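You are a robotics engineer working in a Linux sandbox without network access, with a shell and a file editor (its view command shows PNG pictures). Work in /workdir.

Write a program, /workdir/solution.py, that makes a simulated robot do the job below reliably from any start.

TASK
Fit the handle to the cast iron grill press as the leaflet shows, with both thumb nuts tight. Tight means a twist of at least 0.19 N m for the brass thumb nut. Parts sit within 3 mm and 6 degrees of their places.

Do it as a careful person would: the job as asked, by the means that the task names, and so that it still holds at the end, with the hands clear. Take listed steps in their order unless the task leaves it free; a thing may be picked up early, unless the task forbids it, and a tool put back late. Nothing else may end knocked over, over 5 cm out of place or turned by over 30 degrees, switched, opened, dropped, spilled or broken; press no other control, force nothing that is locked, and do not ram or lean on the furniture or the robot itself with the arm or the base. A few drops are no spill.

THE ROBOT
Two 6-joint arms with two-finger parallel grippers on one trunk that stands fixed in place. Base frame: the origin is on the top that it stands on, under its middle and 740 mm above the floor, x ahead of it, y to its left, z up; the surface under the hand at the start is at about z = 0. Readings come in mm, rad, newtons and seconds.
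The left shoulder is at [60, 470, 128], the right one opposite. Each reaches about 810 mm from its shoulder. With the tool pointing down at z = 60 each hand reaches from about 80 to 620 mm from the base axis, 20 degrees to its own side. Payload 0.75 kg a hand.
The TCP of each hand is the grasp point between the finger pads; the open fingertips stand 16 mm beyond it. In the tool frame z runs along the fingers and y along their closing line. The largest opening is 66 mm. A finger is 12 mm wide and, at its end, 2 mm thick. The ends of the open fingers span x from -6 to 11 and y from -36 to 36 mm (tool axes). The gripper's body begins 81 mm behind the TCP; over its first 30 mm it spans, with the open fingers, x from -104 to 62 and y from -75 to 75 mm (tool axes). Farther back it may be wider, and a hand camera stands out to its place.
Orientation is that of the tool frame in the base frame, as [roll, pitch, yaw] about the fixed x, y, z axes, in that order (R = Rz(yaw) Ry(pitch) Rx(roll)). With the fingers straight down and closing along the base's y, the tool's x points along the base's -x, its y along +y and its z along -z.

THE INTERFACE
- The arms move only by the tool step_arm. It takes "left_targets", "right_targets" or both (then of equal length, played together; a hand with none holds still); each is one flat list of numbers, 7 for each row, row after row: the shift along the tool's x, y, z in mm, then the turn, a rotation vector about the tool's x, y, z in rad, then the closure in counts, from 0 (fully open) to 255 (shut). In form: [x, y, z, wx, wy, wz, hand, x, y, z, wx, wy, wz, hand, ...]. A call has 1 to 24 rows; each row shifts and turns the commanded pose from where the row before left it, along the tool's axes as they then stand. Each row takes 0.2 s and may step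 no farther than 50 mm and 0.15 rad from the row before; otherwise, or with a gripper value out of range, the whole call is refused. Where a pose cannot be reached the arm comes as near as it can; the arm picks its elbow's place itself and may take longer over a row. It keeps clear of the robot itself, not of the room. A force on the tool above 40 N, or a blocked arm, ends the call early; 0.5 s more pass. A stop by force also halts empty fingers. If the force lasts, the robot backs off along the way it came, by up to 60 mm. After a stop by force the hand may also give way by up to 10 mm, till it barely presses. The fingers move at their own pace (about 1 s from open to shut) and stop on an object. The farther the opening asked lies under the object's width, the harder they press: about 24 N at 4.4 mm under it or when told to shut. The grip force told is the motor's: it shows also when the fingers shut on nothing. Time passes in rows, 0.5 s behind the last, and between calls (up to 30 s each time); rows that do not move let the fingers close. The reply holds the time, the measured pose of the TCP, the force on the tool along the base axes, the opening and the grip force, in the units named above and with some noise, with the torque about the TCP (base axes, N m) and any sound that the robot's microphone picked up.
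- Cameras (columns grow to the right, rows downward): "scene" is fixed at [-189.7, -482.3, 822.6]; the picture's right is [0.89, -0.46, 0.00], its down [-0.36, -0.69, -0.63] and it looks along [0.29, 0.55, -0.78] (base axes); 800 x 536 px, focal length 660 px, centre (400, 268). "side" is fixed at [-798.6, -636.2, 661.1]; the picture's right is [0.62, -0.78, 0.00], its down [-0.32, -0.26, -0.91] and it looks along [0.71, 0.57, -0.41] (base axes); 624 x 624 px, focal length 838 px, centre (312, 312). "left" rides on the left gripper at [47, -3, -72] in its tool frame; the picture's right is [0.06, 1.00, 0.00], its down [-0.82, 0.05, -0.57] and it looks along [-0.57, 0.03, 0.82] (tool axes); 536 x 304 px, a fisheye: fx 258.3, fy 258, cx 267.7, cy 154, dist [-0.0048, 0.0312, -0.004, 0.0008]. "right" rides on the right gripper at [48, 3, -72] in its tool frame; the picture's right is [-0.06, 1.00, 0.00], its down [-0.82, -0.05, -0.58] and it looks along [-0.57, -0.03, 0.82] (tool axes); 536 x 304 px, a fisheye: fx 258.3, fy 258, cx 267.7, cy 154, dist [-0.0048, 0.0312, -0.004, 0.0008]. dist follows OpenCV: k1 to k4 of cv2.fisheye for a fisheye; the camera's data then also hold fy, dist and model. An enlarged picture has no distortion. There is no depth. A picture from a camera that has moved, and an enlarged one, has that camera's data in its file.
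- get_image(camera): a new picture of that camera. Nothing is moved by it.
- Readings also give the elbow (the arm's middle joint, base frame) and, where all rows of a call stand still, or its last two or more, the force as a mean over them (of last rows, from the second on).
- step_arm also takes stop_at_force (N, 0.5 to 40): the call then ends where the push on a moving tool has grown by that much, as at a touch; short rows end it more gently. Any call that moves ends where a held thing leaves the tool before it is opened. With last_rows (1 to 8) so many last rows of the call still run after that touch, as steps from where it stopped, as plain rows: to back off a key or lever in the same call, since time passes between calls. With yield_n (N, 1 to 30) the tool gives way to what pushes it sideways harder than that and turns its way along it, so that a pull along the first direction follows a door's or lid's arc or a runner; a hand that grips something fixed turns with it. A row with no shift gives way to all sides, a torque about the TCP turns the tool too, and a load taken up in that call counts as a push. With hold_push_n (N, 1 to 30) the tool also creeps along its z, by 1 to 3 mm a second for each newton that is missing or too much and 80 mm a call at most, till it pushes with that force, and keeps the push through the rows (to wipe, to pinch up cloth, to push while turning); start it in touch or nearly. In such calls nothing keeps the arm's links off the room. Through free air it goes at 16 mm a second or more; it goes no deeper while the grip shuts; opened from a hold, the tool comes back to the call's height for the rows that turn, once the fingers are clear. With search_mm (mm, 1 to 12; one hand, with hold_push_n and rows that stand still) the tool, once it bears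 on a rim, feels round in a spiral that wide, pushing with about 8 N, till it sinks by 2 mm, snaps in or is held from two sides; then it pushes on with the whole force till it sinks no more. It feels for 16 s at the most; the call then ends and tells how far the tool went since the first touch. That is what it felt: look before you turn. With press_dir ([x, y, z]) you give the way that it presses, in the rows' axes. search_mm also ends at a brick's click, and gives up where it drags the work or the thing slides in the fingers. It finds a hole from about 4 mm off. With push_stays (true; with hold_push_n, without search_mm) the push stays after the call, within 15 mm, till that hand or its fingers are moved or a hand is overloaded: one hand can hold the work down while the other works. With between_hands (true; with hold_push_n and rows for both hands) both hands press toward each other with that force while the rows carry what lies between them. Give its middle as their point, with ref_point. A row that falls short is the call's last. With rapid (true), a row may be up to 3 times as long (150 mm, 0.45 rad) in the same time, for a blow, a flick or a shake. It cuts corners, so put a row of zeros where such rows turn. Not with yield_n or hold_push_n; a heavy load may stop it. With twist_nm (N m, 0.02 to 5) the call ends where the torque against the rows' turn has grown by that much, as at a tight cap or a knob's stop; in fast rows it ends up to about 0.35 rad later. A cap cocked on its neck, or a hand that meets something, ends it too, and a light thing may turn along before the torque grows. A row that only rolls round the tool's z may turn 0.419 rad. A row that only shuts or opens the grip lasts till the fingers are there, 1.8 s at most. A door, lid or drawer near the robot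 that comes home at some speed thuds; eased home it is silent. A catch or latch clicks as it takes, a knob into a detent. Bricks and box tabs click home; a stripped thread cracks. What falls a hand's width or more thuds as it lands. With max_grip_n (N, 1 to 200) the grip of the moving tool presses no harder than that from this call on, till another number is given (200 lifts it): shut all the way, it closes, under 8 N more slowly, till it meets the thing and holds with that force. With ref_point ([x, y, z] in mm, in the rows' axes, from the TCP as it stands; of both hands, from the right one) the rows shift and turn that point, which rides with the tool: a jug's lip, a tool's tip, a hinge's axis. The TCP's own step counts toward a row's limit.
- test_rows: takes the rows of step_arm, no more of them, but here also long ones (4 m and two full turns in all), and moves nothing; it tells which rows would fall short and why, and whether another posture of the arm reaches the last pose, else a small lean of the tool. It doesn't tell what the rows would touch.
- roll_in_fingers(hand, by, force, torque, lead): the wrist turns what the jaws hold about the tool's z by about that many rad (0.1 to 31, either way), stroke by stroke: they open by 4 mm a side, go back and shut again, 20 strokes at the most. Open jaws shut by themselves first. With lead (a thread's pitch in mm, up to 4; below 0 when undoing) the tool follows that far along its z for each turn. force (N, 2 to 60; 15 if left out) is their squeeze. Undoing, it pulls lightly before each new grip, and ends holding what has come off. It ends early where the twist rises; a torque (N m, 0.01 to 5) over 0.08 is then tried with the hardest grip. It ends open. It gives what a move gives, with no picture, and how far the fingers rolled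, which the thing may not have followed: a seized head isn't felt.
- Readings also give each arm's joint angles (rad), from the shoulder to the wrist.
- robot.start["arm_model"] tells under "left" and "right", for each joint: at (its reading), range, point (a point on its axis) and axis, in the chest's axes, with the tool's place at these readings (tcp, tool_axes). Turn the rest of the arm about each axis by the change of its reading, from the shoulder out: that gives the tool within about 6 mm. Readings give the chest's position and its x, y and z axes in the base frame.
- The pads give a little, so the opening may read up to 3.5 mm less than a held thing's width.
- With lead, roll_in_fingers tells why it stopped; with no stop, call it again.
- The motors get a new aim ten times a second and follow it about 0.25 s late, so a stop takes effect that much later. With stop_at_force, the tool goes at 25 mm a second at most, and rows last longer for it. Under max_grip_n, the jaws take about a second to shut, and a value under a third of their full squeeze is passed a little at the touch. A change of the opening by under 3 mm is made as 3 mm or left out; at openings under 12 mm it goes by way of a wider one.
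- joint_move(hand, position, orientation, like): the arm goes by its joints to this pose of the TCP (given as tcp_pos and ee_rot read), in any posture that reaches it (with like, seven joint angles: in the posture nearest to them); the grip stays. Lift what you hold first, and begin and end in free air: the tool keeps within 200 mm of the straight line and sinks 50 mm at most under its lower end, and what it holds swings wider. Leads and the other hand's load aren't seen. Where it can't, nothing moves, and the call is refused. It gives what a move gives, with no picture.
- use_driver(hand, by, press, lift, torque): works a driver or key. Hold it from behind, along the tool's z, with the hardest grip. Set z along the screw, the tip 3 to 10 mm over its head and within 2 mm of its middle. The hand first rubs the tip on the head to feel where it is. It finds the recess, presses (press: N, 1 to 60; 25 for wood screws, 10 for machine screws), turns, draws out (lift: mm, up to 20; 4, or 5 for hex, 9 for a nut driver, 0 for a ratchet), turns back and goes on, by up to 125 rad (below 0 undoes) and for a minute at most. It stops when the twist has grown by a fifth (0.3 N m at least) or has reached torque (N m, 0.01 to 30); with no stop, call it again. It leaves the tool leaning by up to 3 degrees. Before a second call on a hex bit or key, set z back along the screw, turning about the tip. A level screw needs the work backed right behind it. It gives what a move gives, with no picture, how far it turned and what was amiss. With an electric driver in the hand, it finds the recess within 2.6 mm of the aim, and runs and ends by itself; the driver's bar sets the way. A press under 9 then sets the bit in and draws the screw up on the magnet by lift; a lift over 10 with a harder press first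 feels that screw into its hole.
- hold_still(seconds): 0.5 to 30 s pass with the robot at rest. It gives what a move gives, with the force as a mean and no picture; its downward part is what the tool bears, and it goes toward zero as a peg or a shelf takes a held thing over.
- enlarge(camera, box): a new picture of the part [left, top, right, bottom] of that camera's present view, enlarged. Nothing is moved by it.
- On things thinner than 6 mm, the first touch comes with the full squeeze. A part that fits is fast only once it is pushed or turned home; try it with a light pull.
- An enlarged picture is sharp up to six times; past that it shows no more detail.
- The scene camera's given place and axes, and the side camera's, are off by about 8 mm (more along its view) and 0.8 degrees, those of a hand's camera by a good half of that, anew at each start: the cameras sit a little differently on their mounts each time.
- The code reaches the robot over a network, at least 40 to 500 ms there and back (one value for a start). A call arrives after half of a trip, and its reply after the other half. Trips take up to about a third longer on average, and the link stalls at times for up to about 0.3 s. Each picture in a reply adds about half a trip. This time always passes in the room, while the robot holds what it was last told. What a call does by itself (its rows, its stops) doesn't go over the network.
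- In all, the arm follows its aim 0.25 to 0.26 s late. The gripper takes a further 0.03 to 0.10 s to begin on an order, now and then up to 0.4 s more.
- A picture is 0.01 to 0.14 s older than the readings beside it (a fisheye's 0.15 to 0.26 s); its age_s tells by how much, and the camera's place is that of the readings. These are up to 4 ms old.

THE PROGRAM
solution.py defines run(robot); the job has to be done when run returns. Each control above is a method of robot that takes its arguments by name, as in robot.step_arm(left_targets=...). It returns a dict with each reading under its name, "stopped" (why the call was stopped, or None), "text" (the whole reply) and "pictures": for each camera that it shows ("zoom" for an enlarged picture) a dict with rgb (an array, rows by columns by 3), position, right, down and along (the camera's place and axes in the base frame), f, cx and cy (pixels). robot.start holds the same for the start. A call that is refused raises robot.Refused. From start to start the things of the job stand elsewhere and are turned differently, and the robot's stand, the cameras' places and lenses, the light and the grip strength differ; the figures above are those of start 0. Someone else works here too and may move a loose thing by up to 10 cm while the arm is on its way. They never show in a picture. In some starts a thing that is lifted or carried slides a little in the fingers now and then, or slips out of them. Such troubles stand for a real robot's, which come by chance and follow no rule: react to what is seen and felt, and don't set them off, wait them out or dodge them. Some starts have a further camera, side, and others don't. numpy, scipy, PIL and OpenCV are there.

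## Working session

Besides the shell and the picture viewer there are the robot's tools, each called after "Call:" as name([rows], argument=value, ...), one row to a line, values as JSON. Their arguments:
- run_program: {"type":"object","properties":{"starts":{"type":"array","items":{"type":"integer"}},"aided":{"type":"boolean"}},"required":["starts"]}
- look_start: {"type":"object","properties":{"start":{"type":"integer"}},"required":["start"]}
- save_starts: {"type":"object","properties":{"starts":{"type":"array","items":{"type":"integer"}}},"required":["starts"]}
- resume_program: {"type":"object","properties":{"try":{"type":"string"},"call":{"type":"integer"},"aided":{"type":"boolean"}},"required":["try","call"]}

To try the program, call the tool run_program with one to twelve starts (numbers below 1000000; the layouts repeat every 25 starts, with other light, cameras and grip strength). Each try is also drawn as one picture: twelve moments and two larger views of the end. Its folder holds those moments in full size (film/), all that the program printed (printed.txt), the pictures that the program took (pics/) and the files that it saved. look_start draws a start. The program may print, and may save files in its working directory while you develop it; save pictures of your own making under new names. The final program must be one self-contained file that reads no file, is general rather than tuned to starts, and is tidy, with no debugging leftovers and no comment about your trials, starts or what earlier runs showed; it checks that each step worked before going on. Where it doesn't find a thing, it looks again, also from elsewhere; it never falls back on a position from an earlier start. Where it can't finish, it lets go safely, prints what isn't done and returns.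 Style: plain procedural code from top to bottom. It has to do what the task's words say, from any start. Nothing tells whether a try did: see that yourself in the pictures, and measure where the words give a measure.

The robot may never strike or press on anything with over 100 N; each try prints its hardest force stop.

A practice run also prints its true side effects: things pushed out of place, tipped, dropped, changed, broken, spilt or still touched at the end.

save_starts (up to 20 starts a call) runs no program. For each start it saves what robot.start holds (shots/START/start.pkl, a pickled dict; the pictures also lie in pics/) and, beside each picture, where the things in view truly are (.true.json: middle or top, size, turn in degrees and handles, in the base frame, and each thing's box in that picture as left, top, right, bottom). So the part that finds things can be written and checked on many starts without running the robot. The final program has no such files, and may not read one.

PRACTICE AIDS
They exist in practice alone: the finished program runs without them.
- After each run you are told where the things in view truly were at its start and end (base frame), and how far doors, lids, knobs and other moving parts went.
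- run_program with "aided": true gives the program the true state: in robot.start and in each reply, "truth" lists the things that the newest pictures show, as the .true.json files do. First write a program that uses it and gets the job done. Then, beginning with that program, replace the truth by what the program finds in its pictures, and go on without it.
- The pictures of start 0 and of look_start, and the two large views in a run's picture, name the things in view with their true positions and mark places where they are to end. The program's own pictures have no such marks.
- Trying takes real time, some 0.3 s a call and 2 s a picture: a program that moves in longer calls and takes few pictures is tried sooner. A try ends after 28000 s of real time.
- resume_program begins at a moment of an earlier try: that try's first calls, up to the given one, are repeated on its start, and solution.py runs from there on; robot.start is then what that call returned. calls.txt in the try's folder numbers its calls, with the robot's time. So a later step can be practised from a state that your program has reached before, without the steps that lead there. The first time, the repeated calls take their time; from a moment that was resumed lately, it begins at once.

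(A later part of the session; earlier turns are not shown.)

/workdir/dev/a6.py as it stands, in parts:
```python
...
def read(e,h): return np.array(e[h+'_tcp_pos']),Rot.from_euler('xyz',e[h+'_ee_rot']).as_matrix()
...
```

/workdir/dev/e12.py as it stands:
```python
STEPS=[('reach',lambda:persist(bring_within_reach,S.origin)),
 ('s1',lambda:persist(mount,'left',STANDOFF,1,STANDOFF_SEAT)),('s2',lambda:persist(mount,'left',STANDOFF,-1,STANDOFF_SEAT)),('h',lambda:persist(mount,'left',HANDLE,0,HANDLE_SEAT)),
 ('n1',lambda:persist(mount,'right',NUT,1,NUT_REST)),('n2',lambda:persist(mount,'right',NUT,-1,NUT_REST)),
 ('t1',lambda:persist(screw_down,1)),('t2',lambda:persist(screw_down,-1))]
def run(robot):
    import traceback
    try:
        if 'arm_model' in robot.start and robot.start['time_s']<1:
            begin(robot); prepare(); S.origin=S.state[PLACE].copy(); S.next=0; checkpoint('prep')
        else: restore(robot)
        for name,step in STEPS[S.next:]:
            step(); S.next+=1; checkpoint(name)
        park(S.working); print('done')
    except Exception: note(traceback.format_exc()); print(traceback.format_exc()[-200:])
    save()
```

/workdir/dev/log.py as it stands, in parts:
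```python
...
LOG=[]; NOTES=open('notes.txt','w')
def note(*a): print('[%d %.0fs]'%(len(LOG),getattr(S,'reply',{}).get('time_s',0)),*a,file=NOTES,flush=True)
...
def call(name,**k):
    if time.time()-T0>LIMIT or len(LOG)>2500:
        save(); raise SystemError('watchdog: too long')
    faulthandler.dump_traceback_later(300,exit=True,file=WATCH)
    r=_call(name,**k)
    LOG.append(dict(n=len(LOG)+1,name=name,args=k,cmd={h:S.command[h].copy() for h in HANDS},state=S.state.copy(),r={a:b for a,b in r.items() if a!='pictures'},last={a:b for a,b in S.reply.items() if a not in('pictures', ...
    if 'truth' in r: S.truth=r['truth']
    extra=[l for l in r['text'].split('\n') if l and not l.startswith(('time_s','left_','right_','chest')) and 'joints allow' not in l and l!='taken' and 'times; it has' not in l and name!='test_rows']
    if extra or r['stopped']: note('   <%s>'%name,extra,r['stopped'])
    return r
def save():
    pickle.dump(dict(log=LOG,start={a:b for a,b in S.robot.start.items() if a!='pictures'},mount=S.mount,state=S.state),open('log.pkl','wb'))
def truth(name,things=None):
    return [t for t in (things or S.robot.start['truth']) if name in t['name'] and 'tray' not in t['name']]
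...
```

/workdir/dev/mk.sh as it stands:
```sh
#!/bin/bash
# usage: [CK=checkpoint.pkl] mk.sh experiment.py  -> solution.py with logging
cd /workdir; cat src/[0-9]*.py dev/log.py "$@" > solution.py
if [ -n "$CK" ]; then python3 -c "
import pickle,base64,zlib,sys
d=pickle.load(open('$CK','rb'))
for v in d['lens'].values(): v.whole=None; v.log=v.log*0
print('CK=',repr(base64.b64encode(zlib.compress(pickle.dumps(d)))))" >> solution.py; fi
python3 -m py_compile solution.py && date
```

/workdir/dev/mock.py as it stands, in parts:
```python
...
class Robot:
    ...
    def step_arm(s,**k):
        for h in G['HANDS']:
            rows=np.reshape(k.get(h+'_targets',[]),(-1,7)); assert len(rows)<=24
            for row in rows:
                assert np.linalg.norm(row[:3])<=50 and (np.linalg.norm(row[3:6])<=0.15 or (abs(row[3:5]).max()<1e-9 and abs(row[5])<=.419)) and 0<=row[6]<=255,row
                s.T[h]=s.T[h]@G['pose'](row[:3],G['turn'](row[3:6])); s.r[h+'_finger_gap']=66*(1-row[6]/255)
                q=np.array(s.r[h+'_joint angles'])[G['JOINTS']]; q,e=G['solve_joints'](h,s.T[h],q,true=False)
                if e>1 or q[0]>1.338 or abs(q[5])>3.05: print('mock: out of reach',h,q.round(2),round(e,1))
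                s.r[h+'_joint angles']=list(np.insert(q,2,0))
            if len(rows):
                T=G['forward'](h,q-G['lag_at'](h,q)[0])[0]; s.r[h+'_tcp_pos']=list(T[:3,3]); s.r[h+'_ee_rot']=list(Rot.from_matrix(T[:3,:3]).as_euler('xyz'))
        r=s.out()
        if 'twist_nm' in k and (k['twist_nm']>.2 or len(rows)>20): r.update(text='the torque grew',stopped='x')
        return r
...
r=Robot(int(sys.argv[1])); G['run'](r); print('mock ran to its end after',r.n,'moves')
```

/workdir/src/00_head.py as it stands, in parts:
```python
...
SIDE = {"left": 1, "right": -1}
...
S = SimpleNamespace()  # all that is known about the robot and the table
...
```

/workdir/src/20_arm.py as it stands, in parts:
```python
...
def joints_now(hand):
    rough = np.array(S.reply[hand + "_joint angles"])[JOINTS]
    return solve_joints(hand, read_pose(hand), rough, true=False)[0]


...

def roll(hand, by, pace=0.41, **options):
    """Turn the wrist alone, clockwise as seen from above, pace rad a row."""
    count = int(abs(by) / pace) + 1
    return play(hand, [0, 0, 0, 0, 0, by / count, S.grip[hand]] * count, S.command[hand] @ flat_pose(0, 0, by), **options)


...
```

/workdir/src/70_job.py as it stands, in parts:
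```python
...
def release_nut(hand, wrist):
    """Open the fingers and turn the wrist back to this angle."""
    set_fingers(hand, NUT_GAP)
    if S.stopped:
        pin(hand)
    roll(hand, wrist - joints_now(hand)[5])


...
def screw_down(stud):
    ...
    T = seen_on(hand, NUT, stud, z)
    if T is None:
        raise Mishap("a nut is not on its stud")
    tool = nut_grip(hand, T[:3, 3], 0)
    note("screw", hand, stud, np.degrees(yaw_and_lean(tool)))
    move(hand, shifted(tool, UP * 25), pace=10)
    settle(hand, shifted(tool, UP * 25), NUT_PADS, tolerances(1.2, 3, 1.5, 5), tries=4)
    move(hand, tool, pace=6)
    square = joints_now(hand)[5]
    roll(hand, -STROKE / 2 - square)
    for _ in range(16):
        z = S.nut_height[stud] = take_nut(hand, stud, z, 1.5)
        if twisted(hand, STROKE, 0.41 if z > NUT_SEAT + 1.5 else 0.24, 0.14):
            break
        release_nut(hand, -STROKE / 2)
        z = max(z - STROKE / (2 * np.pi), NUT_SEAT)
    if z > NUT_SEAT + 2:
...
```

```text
mock: out of reach left [  1.32   0.28   1.6    0.04   1.24 -29.56] 0.0
mock: out of reach left [  1.32   0.28   1.6    0.04   1.24 -29.96] 0.0
mock: out of reach left [  1.32   0.28   1.6    0.04   1.24 -30.37] 0.0
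mock: out of reach left [  1.32   0.28   1.6    0.04   1.24 -30.78] 0.0
mock: out of reach left [  1.32   0.28   1.6    0.04   1.24 -31.18] 0.0
mock: out of reach left [  1.32   0.28   1.6    0.04   1.24 -31.59] 0.0
mock: out of reach left [  1.32   0.28   1.6    0.04   1.24 -31.99] 0.0
mock: out of reach left [  1.32   0.28   1.6    0.04   1.24 -32.4 ] 0.0
mock: out of reach left [  1.32   0.28   1.6    0.04   1.24 -32.8 ] 0.0
mock: out of reach left [  1.32   0.28   1.6    0.04   1.24 -33.21] 0.0
mock: out of reach left [  1.32   0.28   1.6    0.04   1.24 -33.61] 0.0
mock: out of reach left [  1.32   0.28   1.6    0.04   1.24 -34.02] 0.0
mock: out of reach left [  1.32   0.28   1.6    0.04   1.24 -34.42] 0.0
mock: out of reach left [  1.32   0.28   1.6    0.04   1.24 -34.83] 0.0
mock: out of reach left [  1.32   0.28   1.6    0.04   1.24 -35.23] 0.0
mock: out of reach left [  1.32   0.28   1.6    0.04   1.24 -35.64] 0.0
mock: out of reach left [  1.32   0.28   1.6    0.04   1.24 -36.05] 0.0
mock: out of reach left [  1.32   0.28   1.6    0.04   1.24 -36.45] 0.0
mock: out of reach left [  1.32   0.28   1.6    0.04   1.24 -36.86] 0.0
mock: out of reach left [  1.32   0.28   1.6    0.04   1.24 -37.26] 0.0
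mock: out of reach left [  1.32   0.28   1.6    0.04   1.24 -37.67] 0.0
mock: out of reach left [  1.32   0.28   1.6    0.04   1.24 -38.07] 0.0
mock: out of reach left [  1.32   0.28   1.6    0.04   1.24 -38.48] 0.0
mock: out of reach left [  1.32   0.28   1.6    0.04   1.24 -38.88] 0.0
mock: out of reach left [  1.32   0.28   1.6    0.04   1.24 -39.29] 0.0
mock: out of reach left [  1.32   0.3    1.6    0.04   1.24 -39.31] 0.0
mock: out of reach left [  1.32   0.3    1.6    0.04   1.24 -39.31] 0.0
mock: out of reach left [  1.32   0.29   1.6    0.04   1.24 -39.3 ] 0.0
mock: out of reach left [  1.32   0.29   1.6    0.04   1.24 -39.3 ] 0.0
mock: out of reach left [  1.32   0.29   1.6    0.04   1.24 -39.7 ] 0.0
mock: out of reach left [  1.32   0.29   1.6    0.04   1.24 -40.1 ] 0.0
mock: out of reach left [  1.32   0.29   1.6    0.04   1.24 -40.5 ] 0.0
mock: out of reach left [  1.32   0.29   1.6    0.04   1.24 -40.9 ] 0.0
mock: out of reach left [  1.32   0.29   1.6    0.04   1.24 -41.3 ] 0.0
mock: out of reach left [  1.32   0.29   1.6    0.04   1.24 -41.7 ] 0.0
mock: out of reach left [  1.32   0.29   1.6    0.04   1.24 -42.1 ] 0.0
mock: out of reach left [  1.32   0.29   1.6    0.04   1.24 -42.5 ] 0.0
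mock: out of reach left [  1.32   0.29   1.6    0.04   1.24 -42.9 ] 0.0
mock: out of reach left [  1.32   0.29   1.6    0.04   1.24 -43.3 ] 0.0
mock: out of reach left [  1.32   0.29   1.6    0.04   1.24 -43.7 ] 0.0
mock: out of reach left [  1.32   0.29   1.6    0.04   1.24 -44.1 ] 0.0
mock: out of reach left [  1.32   0.29   1.6    0.04   1.24 -44.5 ] 0.0
mock: out of reach left [  1.32   0.29   1.6    0.04   1.24 -44.9 ] 0.0
mock: out of reach left [  1.32   0.29   1.6    0.04   1.24 -44.9 ] 0.0
mock: out of reach left [  1.32   0.29   1.6    0.04   1.24 -45.31] 0.0
mock: out of reach left [  1.32   0.29   1.6    0.04   1.24 -45.72] 0.0
mock: out of reach left [  1.32   0.29   1.6    0.04   1.24 -46.13] 0.0
mock: out of reach left [  1.32   0.29   1.6    0.04   1.24 -46.54] 0.0
mock: out of reach left [  1.32   0.29   1.6    0.04   1.24 -46.95] 0.0
mock: out of reach left [  1.32   0.29   1.6    0.04   1.24 -47.36] 0.0
mock: out of reach left [  1.32   0.29   1.6    0.04   1.24 -47.77] 0.0
mock: out of reach left [  1.32   0.29   1.6    0.04   1.24 -48.17] 0.0
mock: out of reach left [  1.32   0.29   1.6    0.04   1.24 -48.58] 0.0
mock: out of reach left [  1.32   0.29   1.6    0.04   1.24 -48.99] 0.0
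mock: out of reach left [  1.32   0.29   1.6    0.04   1.24 -49.4 ] 0.0
mock: out of reach left [  1.32   0.29   1.6    0.04   1.24 -49.81] 0.0
mock: out of reach left [  1.32   0.29   1.6    0.04   1.24 -50.22] 0.0
mock: out of reach left [  1.32   0.29   1.6    0.04   1.24 -50.63] 0.0
mock: out of reach left [  1.32   0.29   1.6    0.04   1.24 -51.04] 0.0
mock: out of reach left [  1.32   0.29   1.6    0.04   1.24 -51.44] 0.0
mock: out of reach left [  1.32   0.29   1.6    0.04   1.24 -51.85] 0.0
mock: out of reach left [  1.32   0.29   1.6    0.04   1.24 -52.26] 0.0
mock: out of reach left [  1.32   0.29   1.6    0.04   1.24 -52.67] 0.0
mock: out of reach left [  1.32   0.29   1.6    0.04   1.24 -53.08] 0.0
mock: out of reach left [  1.32   0.29   1.6    0.04   1.24 -53.49] 0.0
mock: out of reach left [  1.32   0.29   1.6    0.04   1.24 -53.9 ] 0.0
mock: out of reach left [  1.32   0.29   1.6    0.04   1.24 -54.31] 0.0
mock: out of reach left [  1.32   0.29   1.6    0.04   1.24 -54.71] 0.0
mock: out of reach left [  1.32   0.29   1.6    0.04   1.24 -55.12] 0.0
mock: out of reach left [  1.32   0.29   1.6    0.04   1.24 -55.53] 0.0
mock: out of reach left [  1.32   0.29   1.6    0.04   1.24 -55.94] 0.0
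mock: out of reach left [  1.32   0.29   1.6    0.04   1.24 -56.35] 0.0
mock: out of reach left [  1.32   0.29   1.6    0.04   1.24 -56.76] 0.0
mock: out of reach left [  1.32   0.29   1.6    0.04   1.24 -57.17] 0.0
mock: out of reach left [  1.32   0.29   1.6    0.04   1.24 -57.58] 0.0
mock: out of reach left [  1.32   0.29   1.6    0.04   1.24 -57.98] 0.0
mock: out of reach left [  1.32   0.29   1.6    0.04   1.24 -58.39] 0.0
mock: out of reach left [  1.32   0.29   1.6    0.04   1.24 -58.8 ] 0.0
mock: out of reach left [  1.32   0.29   1.6    0.04   1.24 -59.21] 0.0
mock: out of reach left [  1.32   0.29   1.6    0.04   1.24 -59.62] 0.0
mock: out of reach left [  1.32   0.29   1.6    0.04   1.24 -60.03] 0.0
mock: out of reach left [  1.32   0.29   1.6    0.04   1.24 -60.44] 0.0
mock: out of reach left [  1.32   0.29   1.6    0.04   1.24 -60.85] 0.0
mock: out of reach left [  1.32   0.29   1.6    0.04   1.24 -61.26] 0.0
mock: out of reach left [  1.32   0.29   1.6    0.04   1.24 -61.66] 0.0
mock: out of reach left [  1.32   0.29   1.6    0.04   1.24 -62.07] 0.0
mock: out of reach left [  1.32   0.29   1.6    0.04   1.24 -62.48] 0.0
mock: out of reach left [  1.32   0.29   1.6    0.04   1.24 -62.89] 0.0
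mock: out of reach left [  1.32   0.29   1.6    0.04   1.24 -63.3 ] 0.0
mock: out of reach left [  1.32   0.29   1.6    0.04   1.24 -63.71] 0.0
mock: out of reach left [  1.32   0.29   1.6    0.04   1.24 -64.12] 0.0
mock: out of reach left [  1.32   0.29   1.6    0.04   1.24 -64.52] 0.0
mock: out of reach left [  1.32   0.29   1.6    0.04   1.24 -64.93] 0.0
mock: out of reach left [  1.32   0.29   1.6    0.04   1.24 -65.34] 0.0
mock: out of reach left [  1.32   0.29   1.6    0.04   1.24 -65.75] 0.0
mock: out of reach left [  1.32   0.29   1.6    0.04   1.24 -66.16] 0.0
mock: out of reach left [  1.32   0.29   1.6    0.04   1.24 -66.57] 0.0
mock: out of reach left [  1.32   0.29   1.6    0.04   1.24 -66.98] 0.0
mock: out of reach left [  1.32   0.29   1.6    0.04   1.24 -67.39] 0.0
mock: out of reach left [  1.32   0.29   1.6    0.04   1.24 -67.8 ] 0.0
mock: out of reach left [  1.32   0.29   1.6    0.04   1.24 -68.2 ] 0.0
mock: out of reach left [  1.32   0.29   1.6    0.04   1.24 -68.61] 0.0
mock: out of reach left [  1.32   0.29   1.6    0.04   1.24 -69.02] 0.0
mock: out of reach left [  1.32   0.29   1.6    0.04   1.24 -69.43] 0.0
mock: out of reach left [  1.32   0.29   1.6    0.04   1.24 -69.84] 0.0
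mock: out of reach left [  1.32   0.29   1.6    0.04   1.24 -70.25] 0.0
mock: out of reach left [  1.32   0.29   1.6    0.04   1.24 -70.66] 0.0
mock: out of reach left [  1.32   0.29   1.6    0.04   1.24 -71.06] 0.0
mock: out of reach left [  1.32   0.29   1.6    0.04   1.24 -71.47] 0.0
mock: out of reach left [  1.32   0.29   1.6    0.04   1.24 -71.88] 0.0
mock: out of reach left [  1.32   0.29   1.6    0.04   1.24 -72.29] 0.0
mock: out of reach left [  1.32   0.29   1.6    0.04   1.24 -72.7 ] 0.0
mock: out of reach left [  1.32   0.29   1.6    0.04   1.24 -73.11] 0.0
mock: out of reach left [  1.32   0.29   1.6    0.04   1.24 -73.52] 0.0
mock: out of reach left [  1.32   0.29   1.6    0.04   1.24 -73.93] 0.0
mock: out of reach left [  1.32   0.29   1.6    0.04   1.24 -74.34] 0.0
mock: out of reach left [  1.32   0.29   1.6    0.04   1.24 -74.74] 0.0
mock: out of reach left [  1.32   0.29   1.6    0.04   1.24 -75.15] 0.0
mock: out of reach left [  1.32   0.29   1.6    0.04   1.24 -75.56] 0.0
mock: out of reach left [  1.32   0.29   1.6    0.04   1.24 -75.97] 0.0
mock: out of reach left [  1.32   0.29   1.6    0.04   1.24 -76.38] 0.0
mock: out of reach left [  1.32   0.29   1.6    0.04   1.24 -76.79] 0.0
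mock: out of reach left [  1.32   0.29   1.6    0.04   1.24 -77.2 ] 0.0
mock: out of reach left [  1.32   0.29   1.6    0.04   1.24 -77.61] 0.0
mock: out of reach left [  1.32   0.29   1.6    0.04   1.24 -78.01] 0.0
< truncated lines 214-51489 >
...0
mock: out of reach left [     1.32      0.29      1.6       0.04      1.24 -21062.29] 0.0
mock: out of reach left [     1.32      0.29      1.6       0.04      1.24 -21062.7 ] 0.0
mock: out of reach left [     1.32      0.29      1.6       0.04      1.24 -21063.11] 0.0
mock: out of reach left [     1.32      0.29      1.6       0.04      1.24 -21063.52] 0.0
mock: out of reach left [     1.32      0.29      1.6       0.04      1.24 -21063.93] 0.0
mock: out of reach left [     1.32      0.29      1.6       0.04      1.24 -21064.34] 0.0
mock: out of reach left [     1.32      0.29      1.6       0.04      1.24 -21064.75] 0.0
mock: out of reach left [     1.32      0.29      1.6       0.04      1.24 -21065.16] 0.0
mock: out of reach left [     1.32      0.29      1.6       0.04      1.24 -21065.57] 0.0
mock: out of reach left [     1.32      0.29      1.6       0.04      1.24 -21065.98] 0.0
mock: out of reach left [     1.32      0.29      1.6       0.04      1.24 -21066.39] 0.0
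mock: out of reach left [     1.32      0.29      1.6       0.04      1.24 -21066.8 ] 0.0
mock: out of reach left [     1.32      0.29      1.6       0.04      1.24 -21067.21] 0.0
mock: out of reach left [     1.32      0.29      1.6       0.04      1.24 -21067.62] 0.0
mock: out of reach left [     1.32      0.29      1.6       0.04      1.24 -21068.03] 0.0
mock: out of reach left [     1.32      0.29      1.6       0.04      1.24 -21068.44] 0.0
mock: out of reach left [     1.32      0.29      1.6       0.04      1.24 -21068.85] 0.0
mock: out of reach left [     1.32      0.29      1.6       0.04      1.24 -21069.26] 0.0
mock: out of reach left [     1.32      0.29      1.6       0.04      1.24 -21069.67] 0.0
mock: out of reach left [     1.32      0.29      1.6       0.04      1.24 -21070.08] 0.0
mock: out of reach left [     1.32      0.29      1.6       0.04      1.24 -21070.49] 0.0
mock: out of reach left [     1.32      0.29      1.6       0.04      1.24 -21070.9 ] 0.0
mock: out of reach left [     1.32      0.29      1.6       0.04      1.24 -21071.31] 0.0
mock: out of reach left [     1.32      0.29      1.6       0.04      1.24 -21071.72] 0.0
mock: out of reach left [     1.32      0.29      1.6       0.04      1.24 -21072.13] 0.0
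mock: out of reach left [     1.32      0.29      1.6       0.04      1.24 -21072.54] 0.0
mock: out of reach left [     1.32      0.29      1.6       0.04      1.24 -21072.95] 0.0
mock: out of reach left [     1.32      0.29      1.6       0.04      1.24 -21073.36] 0.0
mock: out of reach left [     1.32      0.29      1.6       0.04      1.24 -21073.77] 0.0
mock: out of reach left [     1.32      0.29      1.6       0.04      1.24 -21074.18] 0.0
mock: out of reach left [     1.32      0.29      1.6       0.04      1.24 -21074.59] 0.0
mock: out of reach left [     1.32      0.29      1.6       0.04      1.24 -21075.  ] 0.0
mock: out of reach left [     1.32      0.29      1.6       0.04      1.24 -21075.41] 0.0
mock: out of reach left [     1.32      0.29      1.6       0.04      1.24 -21075.82] 0.0
mock: out of reach left [     1.32      0.29      1.6       0.04      1.24 -21076.23] 0.0
mock: out of reach left [     1.32      0.29      1.6       0.04      1.24 -21076.64] 0.0
mock: out of reach left [     1.32      0.29      1.6       0.04      1.24 -21077.05] 0.0
mock: out of reach left [     1.32      0.29      1.6       0.04      1.24 -21077.46] 0.0
mock: out of reach left [     1.32      0.29      1.6       0.04      1.24 -21077.87] 0.0
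mock: out of reach left [     1.32      0.29      1.6       0.04      1.24 -21078.28] 0.0
mock: out of reach left [     1.32      0.29      1.6       0.04      1.24 -21078.69] 0.0
mock: out of reach left [     1.32      0.29      1.6       0.04      1.24 -21079.1 ] 0.0
mock: out of reach left [     1.32      0.29      1.6       0.04      1.24 -21079.51] 0.0
mock: out of reach left [     1.32      0.29      1.6       0.04      1.24 -21079.92] 0.0
mock: out of reach left [     1.32      0.29      1.6       0.04      1.24 -21080.33] 0.0
mock: out of reach left [     1.32      0.29      1.6       0.04      1.24 -21080.74] 0.0
mock: out of reach left [     1.32      0.29      1.6       0.04      1.24 -21081.15] 0.0
mock: out of reach left [     1.32      0.29      1.6       0.04      1.24 -21081.56] 0.0
mock: out of reach left [     1.32      0.29      1.6       0.04      1.24 -21081.97] 0.0
mock: out of reach left [     1.32      0.29      1.6       0.04      1.24 -21082.38] 0.0
mock: out of reach left [     1.32      0.29      1.6       0.04      1.24 -21082.79] 0.0
mock: out of reach left [     1.32      0.29      1.6       0.04      1.24 -21083.2 ] 0.0
mock: out of reach left [     1.32      0.29      1.6       0.04      1.24 -21083.61] 0.0
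mock: out of reach left [     1.32      0.29      1.6       0.04      1.24 -21084.02] 0.0
mock: out of reach left [     1.32      0.29      1.6       0.04      1.24 -21084.43] 0.0
mock: out of reach left [     1.32      0.29      1.6       0.04      1.24 -21084.84] 0.0
mock: out of reach left [     1.32      0.29      1.6       0.04      1.24 -21085.25] 0.0
mock: out of reach left [     1.32      0.29      1.6       0.04      1.24 -21085.66] 0.0
mock: out of reach left [     1.32      0.29      1.6       0.04      1.24 -21086.07] 0.0
mock: out of reach left [     1.32      0.29      1.6       0.04      1.24 -21086.48] 0.0
mock: out of reach left [     1.32      0.29      1.6       0.04      1.24 -21086.89] 0.0
mock: out of reach left [     1.32      0.29      1.6       0.04      1.24 -21087.3 ] 0.0
mock: out of reach left [     1.32      0.29      1.6       0.04      1.24 -21087.71] 0.0
mock: out of reach left [     1.32      0.29      1.6       0.04      1.24 -21088.12] 0.0
mock: out of reach left [     1.32      0.29      1.6       0.04      1.24 -21088.53] 0.0
mock: out of reach left [     1.32      0.29      1.6       0.04      1.24 -21088.94] 0.0
mock: out of reach left [     1.32      0.29      1.6       0.04      1.24 -21089.35] 0.0
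mock: out of reach left [     1.32      0.29      1.6       0.04      1.24 -21089.76] 0.0
mock: out of reach left [     1.32      0.29      1.6       0.04      1.24 -21090.17] 0.0
mock: out of reach left [     1.32      0.29      1.6       0.04      1.24 -21090.58] 0.0
mock: out of reach left [     1.32      0.29      1.6       0.04      1.24 -21090.99] 0.0
mock: out of reach left [     1.32      0.29      1.6       0.04      1.24 -21091.4 ] 0.0
mock: out of reach left [     1.32      0.29      1.6       0.04      1.24 -21091.81] 0.0
mock: out of reach left [     1.32      0.29      1.6       0.04      1.24 -21092.22] 0.0
mock: out of reach left [     1.32      0.29      1.6       0.04      1.24 -21092.63] 0.0
mock: out of reach left [     1.32      0.29      1.6       0.04      1.24 -21093.04] 0.0
mock: out of reach left [     1.32      0.29      1.6       0.04      1.24 -21093.45] 0.0
mock: out of reach left [     1.32      0.29      1.6       0.04      1.24 -21093.86] 0.0
mock: out of reach left [     1.32      0.29      1.6       0.04      1.24 -21094.27] 0.0
mock: out of reach left [     1.32      0.29      1.6       0.04      1.24 -21094.68] 0.0
mock: out of reach left [     1.32      0.29      1.6       0.04      1.24 -21095.09] 0.0
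mock: out of reach left [     1.32      0.29      1.6       0.04      1.24 -21095.5 ] 0.0
mock: out of reach left [     1.32      0.29      1.6       0.04      1.24 -21095.91] 0.0
mock: out of reach left [     1.32      0.29      1.6       0.04      1.24 -21096.32] 0.0
mock: out of reach left [     1.32      0.29      1.6       0.04      1.24 -21096.73] 0.0
mock: out of reach left [     1.32      0.29      1.6       0.04      1.24 -21097.14] 0.0
mock: out of reach left [     1.32      0.29      1.6       0.04      1.24 -21097.55] 0.0
mock: out of reach left [     1.32      0.29      1.6       0.04      1.24 -21097.96] 0.0
mock: out of reach left [     1.32      0.29      1.6       0.04      1.24 -21098.37] 0.0
mock: out of reach left [     1.32      0.29      1.6       0.04      1.24 -21098.78] 0.0
mock: out of reach left [     1.32      0.29      1.6       0.04      1.24 -21099.19] 0.0
mock: out of reach left [     1.32      0.29      1.6       0.04      1.24 -21099.6 ] 0.0
mock: out of reach left [     1.32      0.29      1.6       0.04      1.24 -21100.01] 0.0
mock: out of reach left [     1.32      0.29      1.6       0.04      1.24 -21100.42] 0.0
mock: out of reach left [     1.32      0.29      1.6       0.04      1.24 -21100.83] 0.0
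mock: out of reach left [     1.32      0.29      1.6       0.04      1.24 -21101.24] 0.0
mock: out of reach left [     1.32      0.29      1.6       0.04      1.24 -21101.65] 0.0
mock: out of reach left [     1.32      0.29      1.6       0.04      1.24 -21102.06] 0.0
mock: out of reach left [     1.32      0.29      1.6       0.04      1.24 -21102.47] 0.0
mock: out of reach left [     1.32      0.29      1.6       0.04      1.24 -21102.88] 0.0
mock: out of reach left [     1.32      0.29      1.6       0.04      1.24 -21103.29] 0.0
mock: out of reach left [     1.32      0.29      1.6       0.04      1.24 -21103.7 ] 0.0
mock: out of reach left [     1.32      0.29      1.6       0.04      1.24 -21104.11] 0.0
mock: out of reach left [     1.32      0.29      1.6       0.04      1.24 -21104.52] 0.0
mock: out of reach left [     1.32      0.29      1.6       0.04      1.24 -21104.93] 0.0
mock: out of reach left [     1.32      0.29      1.6       0.04      1.24 -21105.34] 0.0
mock: out of reach left [     1.32      0.29      1.6       0.04      1.24 -21105.75] 0.0
.tolist()}, **options)
  File "solution.py", line 1400, in call
    save(); raise SystemError('watchdog: too long')
            ^^^^^^^^^^^^^^^^^^^^^^^^^^^^^^^^^^^^^^^
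SystemError: watchdog: too long

mock ran to its end after 2407 moves
[33 0s] look right [ 120. -210.] [('nut', [145.0, -178.0, 4.0], 1.9), ('nut', [147.0, -223.0, 4.0], 1.9)] 2 [  85. -215.]
[36 0s] look right [ 210. -170.] [('nut', [145.0, -178.0, 4.0], 1.9), ('nut', [147.0, -223.0, 4.0], 1.9)] 2 [  85. -215.]
[39 0s] look right [  40. -220.] [('nut', [145.0, -178.0, 4.0], 1.9), ('nut', [147.0, -223.0, 4.0], 1.9)] 2 [  85. -215.]
[69 0s] look left [120. 210.] [('handle', [103.0, 227.0, 4.0], 1.9), ('standoff', [163.0, 210.0, 0.0], 1.9), ('standoff', [-3.0, 155.0, 4.0], 1.9)] 5 [ 68. 227.
[72 0s] look left [210. 170.] [('handle', [103.0, 227.0, 4.0], 1.9), ('standoff', [163.0, 210.0, 0.0], 1.9), ('standoff', [-3.0, 155.0, 4.0], 1.9)] 5 [ 68. 227.
[75 0s] look left [ 40. 220.] [('handle', [103.0, 227.0, 4.0], 1.9), ('standoff', [163.0, 210.0, 0.0], 1.9), ('standoff', [-3.0, 155.0, 4.0], 1.9)] 5 [ 68. 227.
[75 0s] CHECKPOINT prep call 75
[75 0s] reach [59, 63] [0. 0. 0.] 36 1 [26.47  1.38 -0.22]
[79 0s] pull left 1 36 5.8 [-1.3 18. ]
[84 0s]   pulled 0.0 [ 0.   -0.02 -0.04] [-0.4, -1.3, 0.5]
[90 0s] reach [29, 48] [26.47  1.38 -0.22] 27 -1 [45.86  2.66 -0.06]
[97 0s] pull right -1 27 7.5 [151. -18.]
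[102 0s]   pulled 0.0 [ 0.    0.02 -0.04] [0.1, 0.8, 0.5]
[109 0s] reach [11, 22] [45.86  2.66 -0.06] 0 1 [45.86  2.66 -0.06]
[109 0s] CHECKPOINT reach call 109
[114 0s] look left [163. 210.] [('handle', [103.0, 227.0, 4.0], 1.9), ('standoff', [163.0, 210.0, 0.0], 1.9), ('standoff', [-3.0, 155.0, 4.0], 1.9)] 5 [ 68. 227
[119 0s] pick standoff 3.4 [2. 6.] 30 1 [0. 0. 0.]
[121 0s]   down [ 0.01 -0.02 -0.02 -0.   -0.    0.  ]
[124 0s] over 3.0 3.0 [-4.78  6.  ]
[133 0s] settled 0.5 [ 0.05 -0.19 -0.48 -0.18 -0.06  0.32]
[136 0s] entered [-0.02 -0.07 -0.84 -1.02 -0.39  1.92] 0.0 [-0.4, -1.3, 0.5]
[137 0s] lowered [ 0.   -0.03 -0.03 -0.   -0.    0.  ] [-0.4, -1.3, 0.5]
[140 0s]    on standoff [ 0.  0. 16.] 1 99
[140 0s] CHECKPOINT s1 call 140
[145 0s] look left [ -3. 155.] [('handle', [103.0, 227.0, 4.0], 1.9), ('standoff', [-3.0, 155.0, 4.0], 1.9)] 4 [ 68. 227.]
[145 0s] stage [190. 150.   0.] 1.4039666734031293
[151 0s] pick standoff 1.4 [-167.  -44.] 30 1 [0. 0. 0.]
[153 0s]   down [-0.   -0.02 -0.03  0.    0.    0.  ]
[167 0s] look left [190. 150.] [('handle', [103.0, 227.0, 4.0], 1.9), ('standoff', [190.0, 150.0, 0.0], 1.9)] 4 [ 68. 227.]
[171 0s] pick standoff 3.8 [-47. -18.] 30 1 [0. 0. 0.]
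[173 0s]   down [ 0.   -0.02 -0.02 -0.   -0.   -0.  ]
[176 0s] over 3.0 2.3 [-124.78  -18.  ]
[185 0s] settled 0.4 [-0.03 -0.15 -0.25 -0.12  0.07  0.45]
[188 0s] entered [-0.2  -0.14 -0.61 -0.91 -0.01  1.03] 0.0 [-0.4, -1.3, 0.5]
[189 0s] lowered [ 0.01 -0.03 -0.03 -0.    0.    0.  ] [-0.4, -1.3, 0.5]
[192 0s]    on standoff [ 0.  0. 16.] 1 99
[192 0s] CHECKPOINT s2 call 192
[197 0s] look left [103. 227.] [('handle', [103.0, 227.0, 4.0], 1.9)] 3 [ 68. 227.]
[201 0s] pick handle 2.4 [90. 18.] 44 1 [0. 0. 0.]
[203 0s]   down [ 0.01 -0.02  0.   -0.   -0.    0.  ]
[206 0s] over 3.0 2.6 [85.22 18.  ]
[219 0s] settled 0.5 [ 0.05 -0.18 -0.43 -0.2  -0.05  0.  ]
[222 0s] entered [-0.09 -0.09 -0.86 -1.15 -0.3  -0.03] 0.0 [-0.4, -1.3, 0.5]
[223 0s] lowered [ 0.01 -0.02 -0.03 -0.   -0.    0.  ] [-0.4, -1.3, 0.5]
[226 0s]    on handle [ 0.  0. 52.] 1 99
[226 0s] CHECKPOINT h call 226
[232 0s] look right [ 145. -178.] [('nut', [145.0, -178.0, 4.0], 1.9), ('nut', [147.0, -223.0, 4.0], 1.9)] 2 [  85. -215.]
[238 0s] pick nut 3.0 [-175.  -24.] 37.6 1 [0. 0. 0.]
[240 0s]   down [ 0.    0.03 -0.03  0.    0.   -0.  ]
[243 0s] over 3.0 2.3 [115.22 -24.  ]
[252 0s] settled 0.4 [ 0.01  0.16 -0.28  0.13  0.07 -0.33]
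[255 0s] entered [ 0.05  0.06 -0.45  0.79  0.17 -1.34] 0.0 [0.1, 0.8, 0.5]
[256 0s] lowered [ 0.01  0.03 -0.04  0.    0.   -0.  ] [0.1, 0.8, 0.5]
[259 0s]    on nut [ 0.  0. 80.] 1 99
[259 0s] CHECKPOINT n1 call 259
[263 0s] look right [ 147. -223.] [('nut', [147.0, -223.0, 4.0], 1.9)] 1 [  85. -215.]
[268 0s] pick nut 3.8 [-4.  6.] 37.6 1 [0. 0. 0.]
[270 0s]   down [ 0.01  0.02 -0.02  0.   -0.   -0.  ]
[273 0s] over 3.0 3.0 [-4.78  6.  ]
[282 0s] settled 0.5 [ 0.04  0.19 -0.48  0.21 -0.05 -0.  ]
[285 0s] entered [-0.03  0.07 -0.76  0.97 -0.31 -2.05] 0.0 [0.1, 0.8, 0.5]
[286 0s] lowered [ 0.01  0.03 -0.04  0.   -0.   -0.  ] [0.1, 0.8, 0.5]
[289 0s]    on nut [ 0.  0. 80.] 1 99
[289 0s] CHECKPOINT n2 call 289
[297 0s]    on nut [ 0.  0. 80.] 1 99
[297 0s] screw left 1 [-0.  2.]
[301 0s]    on nut [ 0.  0. 80.] 1 99
[302 0s]   took 0.0 [ 0.01 -0.03 -0.03 -0.   -0.   -0.02] 0.0
[306 0s]    on nut [ 0.    0.   79.11] 1 99
[307 0s]   took 0.8 [ 0.01 -0.03 -0.93 -0.   -0.   -0.01] 0.0
[311 0s]    on nut [ 0.    0.   78.22] 1 99
[313 0s]   took 0.3 [ 0.05 -0.22 -0.13 -0.21 -0.06  0.57] 0.0
[317 0s]    on nut [ 0.    0.   77.33] 1 99
[318 0s]   took 0.9 [ 0.05 -0.22 -1.02 -0.23 -0.06  0.02] 0.0
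[323 0s]    on nut [ 0.    0.   76.43] 1 99
[325 0s]   took 0.6 [ 0.1  -0.42 -0.22 -0.43 -0.12  0.86] 0.0
[333 0s]    on nut [ 0.    0.   75.54] 1 99
[334 0s]   took 0.9 [ 0.1  -0.42 -1.12 -0.46 -0.11  0.01] 0.0
[347 0s]    on nut [ 0.    0.   74.65] 1 99
[349 0s]   took 0.4 [-0.01  0.   -0.09 -0.46 -0.13  1.11] 0.0
real	2m5.239s
user	2m0.167s
sys	0m1.026s
```

```bash
cd /workdir && python3 - <<'EOF'
def sub(f,a,b):
    s=open(f).read(); assert s.count(a)==1,(f,a,s.count(a)); open(f,'w').write(s.replace(a,b))
f='src/20_arm.py'
sub(f,'''def roll(hand, by,''','''def wrist_angle(hand):
    return -SIDE[hand] * joints_now(hand)[5]


def roll(hand, by,''')
f='src/70_job.py'
sub(f,'roll(hand, wrist - joints_now(hand)[5])','roll(hand, wrist - wrist_angle(hand))')
sub(f,'square = joints_now(hand)[5]','square = wrist_angle(hand)')
f='dev/mock.py'
sub(f,"print('mock: out of reach',h,q.round(2),round(e,1))","\n                    print('mock: out of reach',h,q.round(2),round(e,1)); s.bad=s.__dict__.get('bad',0)+1; assert s.bad<8")
f='dev/log.py'
sub(f,"    if 'truth' in r: S.truth=r['truth']\n","""    if 'truth' in r:
        S.truth=r['truth']
        for t in r['truth']:
            if 'tray' not in t['name'] and 'leaflet' not in t['name'] and t['foot_top_z'][0]<30 and (t['tilt']>3 or t['foot_top_z'][0] not in(0,4,16)) and not S.held:
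                key=(t['name'],tuple(t['centre']),t['tilt'])
                if key not in ODD: ODD.add(key); note('   TRUTH',t['name'],t['centre'],'yaw',t['yaw'],'tilt',t['tilt'],t['foot_top_z'])
""")
sub(f,"LOG=[];","ODD=set(); LOG=[];")
sub(f,"if extra or r['stopped']: note(","if (extra or r['stopped']) and 'torque grew' not in r['text']: note(")
EOF
dev/mk.sh dev/e12.py; for s in 4 21; do timeout 300 python3 dev/mock.py $s 2>&1 | tail -5; grep "reach\|stage\|pick\|over\|screw\|TIGHT\|MISHAP" /tmp/mock/notes.txt | cut -c1-120 | head -30; done
```

```text
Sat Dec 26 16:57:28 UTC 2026
done
mock ran to its end after 339 moves
[75 0s] reach [59, 63] [0. 0. 0.] 36 1 [26.47  1.38 -0.22]
[90 0s] reach [29, 48] [26.47  1.38 -0.22] 27 -1 [45.86  2.66 -0.06]
[109 0s] reach [11, 22] [45.86  2.66 -0.06] 0 1 [45.86  2.66 -0.06]
[109 0s] CHECKPOINT reach call 109
[119 0s] pick standoff 3.4 [2. 6.] 30 1 [0. 0. 0.]
[124 0s] over 3.0 3.0 [-4.78  6.  ]
[145 0s] stage [190. 150.   0.] 1.4039666734031293
[151 0s] pick standoff 1.4 [-167.  -44.] 30 1 [0. 0. 0.]
[171 0s] pick standoff 3.8 [-47. -18.] 30 1 [0. 0. 0.]
[176 0s] over 3.0 2.3 [-124.78  -18.  ]
[201 0s] pick handle 2.4 [90. 18.] 44 1 [0. 0. 0.]
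[206 0s] over 3.0 2.6 [85.22 18.  ]
[238 0s] pick nut 3.0 [-175.  -24.] 37.6 1 [0. 0. 0.]
[243 0s] over 3.0 2.3 [115.22 -24.  ]
[268 0s] pick nut 3.8 [-4.  6.] 37.6 1 [0. 0. 0.]
[273 0s] over 3.0 3.0 [-4.78  6.  ]
[297 0s] screw left 1 [-0.  2.]
[388 0s] TIGHT 0.30400000000000005
[398 0s] screw right -1 [-0.  5.]
[443 0s] TIGHT 0.30400000000000005
done
mock ran to its end after 322 moves
[75 0s] reach [30, 42] [0. 0. 0.] 36 -1 [26.29  0.05  0.22]
[93 0s] reach [14, 6] [26.29  0.05  0.22] 12 1 [34.83 -0.21  0.15]
[110 0s] reach [2, 1] [34.83 -0.21  0.15] 0 1 [34.83 -0.21  0.15]
[110 0s] CHECKPOINT reach call 110
[119 0s] pick standoff 3.2 [-162.  -30.] 30 1 [0. 0. 0.]
[124 0s] over 3.0 2.5 [-102.86  -30.  ]
[150 0s] pick standoff 3.3 [-142.  -24.] 30 1 [0. 0. 0.]
[155 0s] over 3.0 2.5 [-102.86  -24.  ]
[182 0s] pick handle 3.5 [-90. -18.] 44 1 [0. 0. 0.]
[187 0s] over 3.0 2.5 [-87.86 -18.  ]
[218 0s] pick nut 3.9 [-9. 12.] 37.6 1 [0. 0. 0.]
[223 0s] over 3.0 1.9 [-57.86  12.  ]
[248 0s] pick nut 3.1 [-14.  30.] 37.6 1 [0. 0. 0.]
[253 0s] over 3.0 2.5 [-87.86  30.  ]
[277 0s] screw left 1 [-0.  0.]
[368 0s] TIGHT 0.30400000000000005
[378 0s] screw right -1 [-0.  0.]
[423 0s] TIGHT 0.30400000000000005
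```

Call:
run_program(starts=[204,208,202,221,217,207], aided=true)

```text
start 204: the program ran to its end; ended at 657 s after 347 calls; force stops 0; side effects: none; picture: runs/021_start204/film.png
truly, at the start (base frame, mm): grill press plate middle [118.0, -16.0, 44.0], turned -91.0 degrees; wooden press handle middle [103.0, 227.0, 15.0], turned -90.0 degrees; steel standoff middle [163.0, 210.0, 18.0], turned -28.0 degrees; steel standoff middle [-3.0, 155.0, 22.0], turned 148.0 degrees; brass thumb nut middle [145.0, -178.0, 12.0], turned -25.0 degrees; brass thumb nut middle [147.0, -223.0, 12.0], turned 41.0 degrees; grill press leaflet middle [332.0, -6.0, 133.0], turned -94.0 degrees; press nut tray middle [85.0, -215.0, 7.0], turned -90.0 degrees; press handle tray middle [68.0, 227.0, 7.0], turned -90.0 degrees
truly, at the end (base frame, mm): grill press plate middle [159.0, -14.0, 44.0], turned -91.0 degrees; wooden press handle middle [103.0, 227.0, 15.0], turned -90.0 degrees; steel standoff middle [158.0, -62.0, 34.0], turned 43.0 degrees; steel standoff middle [160.0, 34.0, 34.0], turned 146.0 degrees; brass thumb nut middle [145.0, -178.0, 12.0], turned -25.0 degrees; brass thumb nut middle [147.0, -223.0, 12.0], turned 41.0 degrees; press handle tray middle [68.0, 227.0, 7.0], turned -90.0 degrees; grill press leaflet middle [332.0, -6.0, 133.0], turned -94.0 degrees; press nut tray middle [85.0, -215.0, 7.0], turned -90.0 degrees
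              ~~~~~~~^^^^^^^^^^^^^^^^^^^^^^^^^^^^^^^^^^^
  File "solution.py", line 1376, in persist
    raise Unfinished(trouble)
<run_path>.Unfinished: the fingers did not get down round the handle

start 208: the program ran to its end; ended at 886 s after 499 calls; force stops 0; side effects: none; picture: runs/021_start208/film.png
truly, at the start (base frame, mm): grill press plate middle [148.0, -47.0, 44.0], turned -106.0 degrees; wooden press handle middle [166.0, 189.0, 15.0], turned -87.0 degrees; steel standoff middle [90.0, 191.0, 22.0], turned -87.0 degrees; steel standoff middle [87.0, 291.0, 18.0], turned 102.0 degrees; brass thumb nut middle [195.0, -277.0, 12.0], turned -177.0 degrees; brass thumb nut middle [131.0, -271.0, 12.0], turned -138.0 degrees; grill press leaflet middle [342.0, -75.0, 133.0], turned -91.0 degrees; press handle tray middle [131.0, 187.0, 7.0], turned -87.0 degrees; press nut tray middle [122.0, -261.0, 7.0], turned -80.0 degrees
truly, at the end (base frame, mm): grill press plate middle [175.0, -45.0, 44.0], turned -99.0 degrees; wooden press handle middle [175.0, -45.0, 63.0], turned 81.0 degrees; steel standoff middle [183.0, 2.0, 34.0], turned -21.0 degrees; steel standoff middle [167.0, -92.0, 34.0], turned -133.0 degrees; brass thumb nut middle [182.0, 2.0, 81.0], turned -118.0 degrees; brass thumb nut middle [167.0, -93.0, 81.0], turned -172.0 degrees; press nut tray middle [122.0, -261.0, 7.0], turned -80.0 degrees; press handle tray middle [131.0, 187.0, 7.0], turned -87.0 degrees; grill press leaflet middle [342.0, -75.0, 133.0], turned -91.0 degrees
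done

start 202: the program ran to its end; ended at 1173 s after 554 calls; force stops 0; side effects: none; picture: runs/021_start202/film.png
truly, at the start (base frame, mm): grill press plate middle [137.0, -47.0, 44.0], turned -89.0 degrees; wooden press handle middle [164.0, 180.0, 15.0], turned -94.0 degrees; steel standoff middle [107.0, 267.0, 22.0], turned -154.0 degrees; steel standoff middle [101.0, 207.0, 22.0], turned 24.0 degrees; brass thumb nut middle [79.0, -230.0, 12.0], turned -72.0 degrees; brass thumb nut middle [126.0, -262.0, 12.0], turned -109.0 degrees; grill press leaflet middle [377.0, -12.0, 133.0], turned -95.0 degrees; press nut tray middle [135.0, -265.0, 7.0], turned -90.0 degrees; press handle tray middle [129.0, 182.0, 7.0], turned -94.0 degrees
truly, at the end (base frame, mm): grill press plate middle [175.0, -41.0, 44.0], turned -81.0 degrees; wooden press handle middle [157.0, 184.0, 15.0], turned 75.0 degrees; steel standoff middle [167.0, 6.0, 34.0], turned -130.0 degrees; steel standoff middle [182.0, -88.0, 34.0], turned 101.0 degrees; brass thumb nut middle [79.0, -230.0, 12.0], turned -72.0 degrees; brass thumb nut middle [126.0, -262.0, 12.0], turned -109.0 degrees; press handle tray middle [129.0, 182.0, 7.0], turned -94.0 degrees; grill press leaflet middle [377.0, -12.0, 133.0], turned -95.0 degrees; press nut tray middle [135.0, -265.0, 7.0], turned -90.0 degrees
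                         ~~~~~~~^^^^^^^^^^^^^^^^^^^^^^^^^^^^^^^^^^^
  File "solution.py", line 1376, in persist
    raise Unfinished(trouble)
<run_path>.Unfinished: there is no way to grip the handle

start 221: the program ran to its end; ended at 877 s after 514 calls; force stops 0; side effects: none; picture: runs/021_start221/film.png
truly, at the start (base frame, mm): grill press plate middle [138.0, -9.0, 44.0], turned 84.0 degrees; wooden press handle middle [120.0, 235.0, 15.0], turned -90.0 degrees; steel standoff middle [25.0, 234.0, 22.0], turned -177.0 degrees; steel standoff middle [68.0, 176.0, 22.0], turned 8.0 degrees; brass thumb nut middle [120.0, -239.0, 12.0], turned -69.0 degrees; brass thumb nut middle [19.0, -220.0, 12.0], turned 121.0 degrees; grill press leaflet middle [330.0, 37.0, 133.0], turned -93.0 degrees; press nut tray middle [85.0, -215.0, 7.0], turned -90.0 degrees; press handle tray middle [85.0, 235.0, 7.0], turned -90.0 degrees
truly, at the end (base frame, mm): grill press plate middle [160.0, -15.0, 44.0], turned 85.0 degrees; wooden press handle middle [160.0, -14.0, 63.0], turned -95.0 degrees; steel standoff middle [155.0, -63.0, 34.0], turned -160.0 degrees; steel standoff middle [164.0, 33.0, 34.0], turned 64.0 degrees; brass thumb nut middle [155.0, -62.0, 81.0], turned -121.0 degrees; brass thumb nut middle [164.0, 33.0, 81.0], turned 13.0 degrees; press handle tray middle [85.0, 235.0, 7.0], turned -90.0 degrees; press nut tray middle [85.0, -215.0, 7.0], turned -90.0 degrees; grill press leaflet middle [330.0, 37.0, 133.0], turned -93.0 degrees
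done

start 217: the program ran to its end; ended at 353 s after 174 calls; force stops 0; side effects: none; picture: runs/021_start217/film.png
truly, at the start (base frame, mm): grill press plate middle [263.0, -32.0, 44.0], turned 91.0 degrees; wooden press handle middle [302.0, 168.0, 15.0], turned -92.0 degrees; steel standoff middle [185.0, 103.0, 22.0], turned -46.0 degrees; steel standoff middle [206.0, 229.0, 22.0], turned 56.0 degrees; brass thumb nut middle [302.0, -219.0, 12.0], turned -136.0 degrees; brass thumb nut middle [250.0, -249.0, 12.0], turned -100.0 degrees; grill press leaflet middle [479.0, -163.0, 133.0], turned -100.0 degrees; press nut tray middle [235.0, -265.0, 7.0], turned -90.0 degrees; press handle tray middle [238.0, 186.0, 7.0], turned -90.0 degrees
truly, at the end (base frame, mm): grill press plate middle [263.0, -32.0, 44.0], turned 91.0 degrees; wooden press handle middle [302.0, 168.0, 15.0], turned -92.0 degrees; steel standoff middle [263.0, -80.0, 34.0], turned 57.0 degrees; steel standoff middle [261.0, 16.0, 34.0], turned 43.0 degrees; brass thumb nut middle [302.0, -219.0, 12.0], turned -136.0 degrees; brass thumb nut middle [250.0, -249.0, 12.0], turned -100.0 degrees; press handle tray middle [238.0, 186.0, 7.0], turned -90.0 degrees; press nut tray middle [235.0, -265.0, 7.0], turned -90.0 degrees; grill press leaflet middle [479.0, -163.0, 133.0], turned -100.0 degrees
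                         ~~~~~~~^^^^^^^^^^^^^^^^^^^^^^^^^^^^^^^^^^^
  File "solution.py", line 1376, in persist
    raise Unfinished(trouble)
<run_path>.Unfinished: there is no way to grip the handle

start 207: the program ran to its end; ended at 649 s after 314 calls; force stops 0; side effects: none; picture: runs/021_start207/film.png
truly, at the start (base frame, mm): grill press plate middle [165.0, -45.0, 44.0], turned -65.0 degrees; wooden press handle middle [186.0, 182.0, 15.0], turned -88.0 degrees; steel standoff middle [55.0, 191.0, 18.0], turned -90.0 degrees; steel standoff middle [96.0, 289.0, 18.0], turned 116.0 degrees; brass thumb nut middle [183.0, -205.0, 12.0], turned -20.0 degrees; brass thumb nut middle [67.0, -298.0, 12.0], turned -29.0 degrees; grill press leaflet middle [390.0, -113.0, 133.0], turned -94.0 degrees; press handle tray middle [151.0, 181.0, 7.0], turned -88.0 degrees; press nut tray middle [130.0, -258.0, 7.0], turned -98.0 degrees
truly, at the end (base frame, mm): grill press plate middle [178.0, -40.0, 44.0], turned -73.0 degrees; wooden press handle middle [325.0, 319.0, 11.0], turned -89.0 degrees; steel standoff middle [193.0, -86.0, 34.0], turned 2.0 degrees; steel standoff middle [164.0, 6.0, 34.0], turned 53.0 degrees; brass thumb nut middle [183.0, -205.0, 12.0], turned -20.0 degrees; brass thumb nut middle [67.0, -298.0, 12.0], turned -29.0 degrees; press nut tray middle [130.0, -258.0, 7.0], turned -98.0 degrees; press handle tray middle [151.0, 181.0, 7.0], turned -88.0 degrees; grill press leaflet middle [390.0, -113.0, 133.0], turned -94.0 degrees
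^^
  File "solution.py", line 1098, in fetch
    part = find(hand, shape)
  File "solution.py", line 973, in find
    raise Unfinished(f"no {shape.name} found")
<run_path>.Unfinished: no handle found
```

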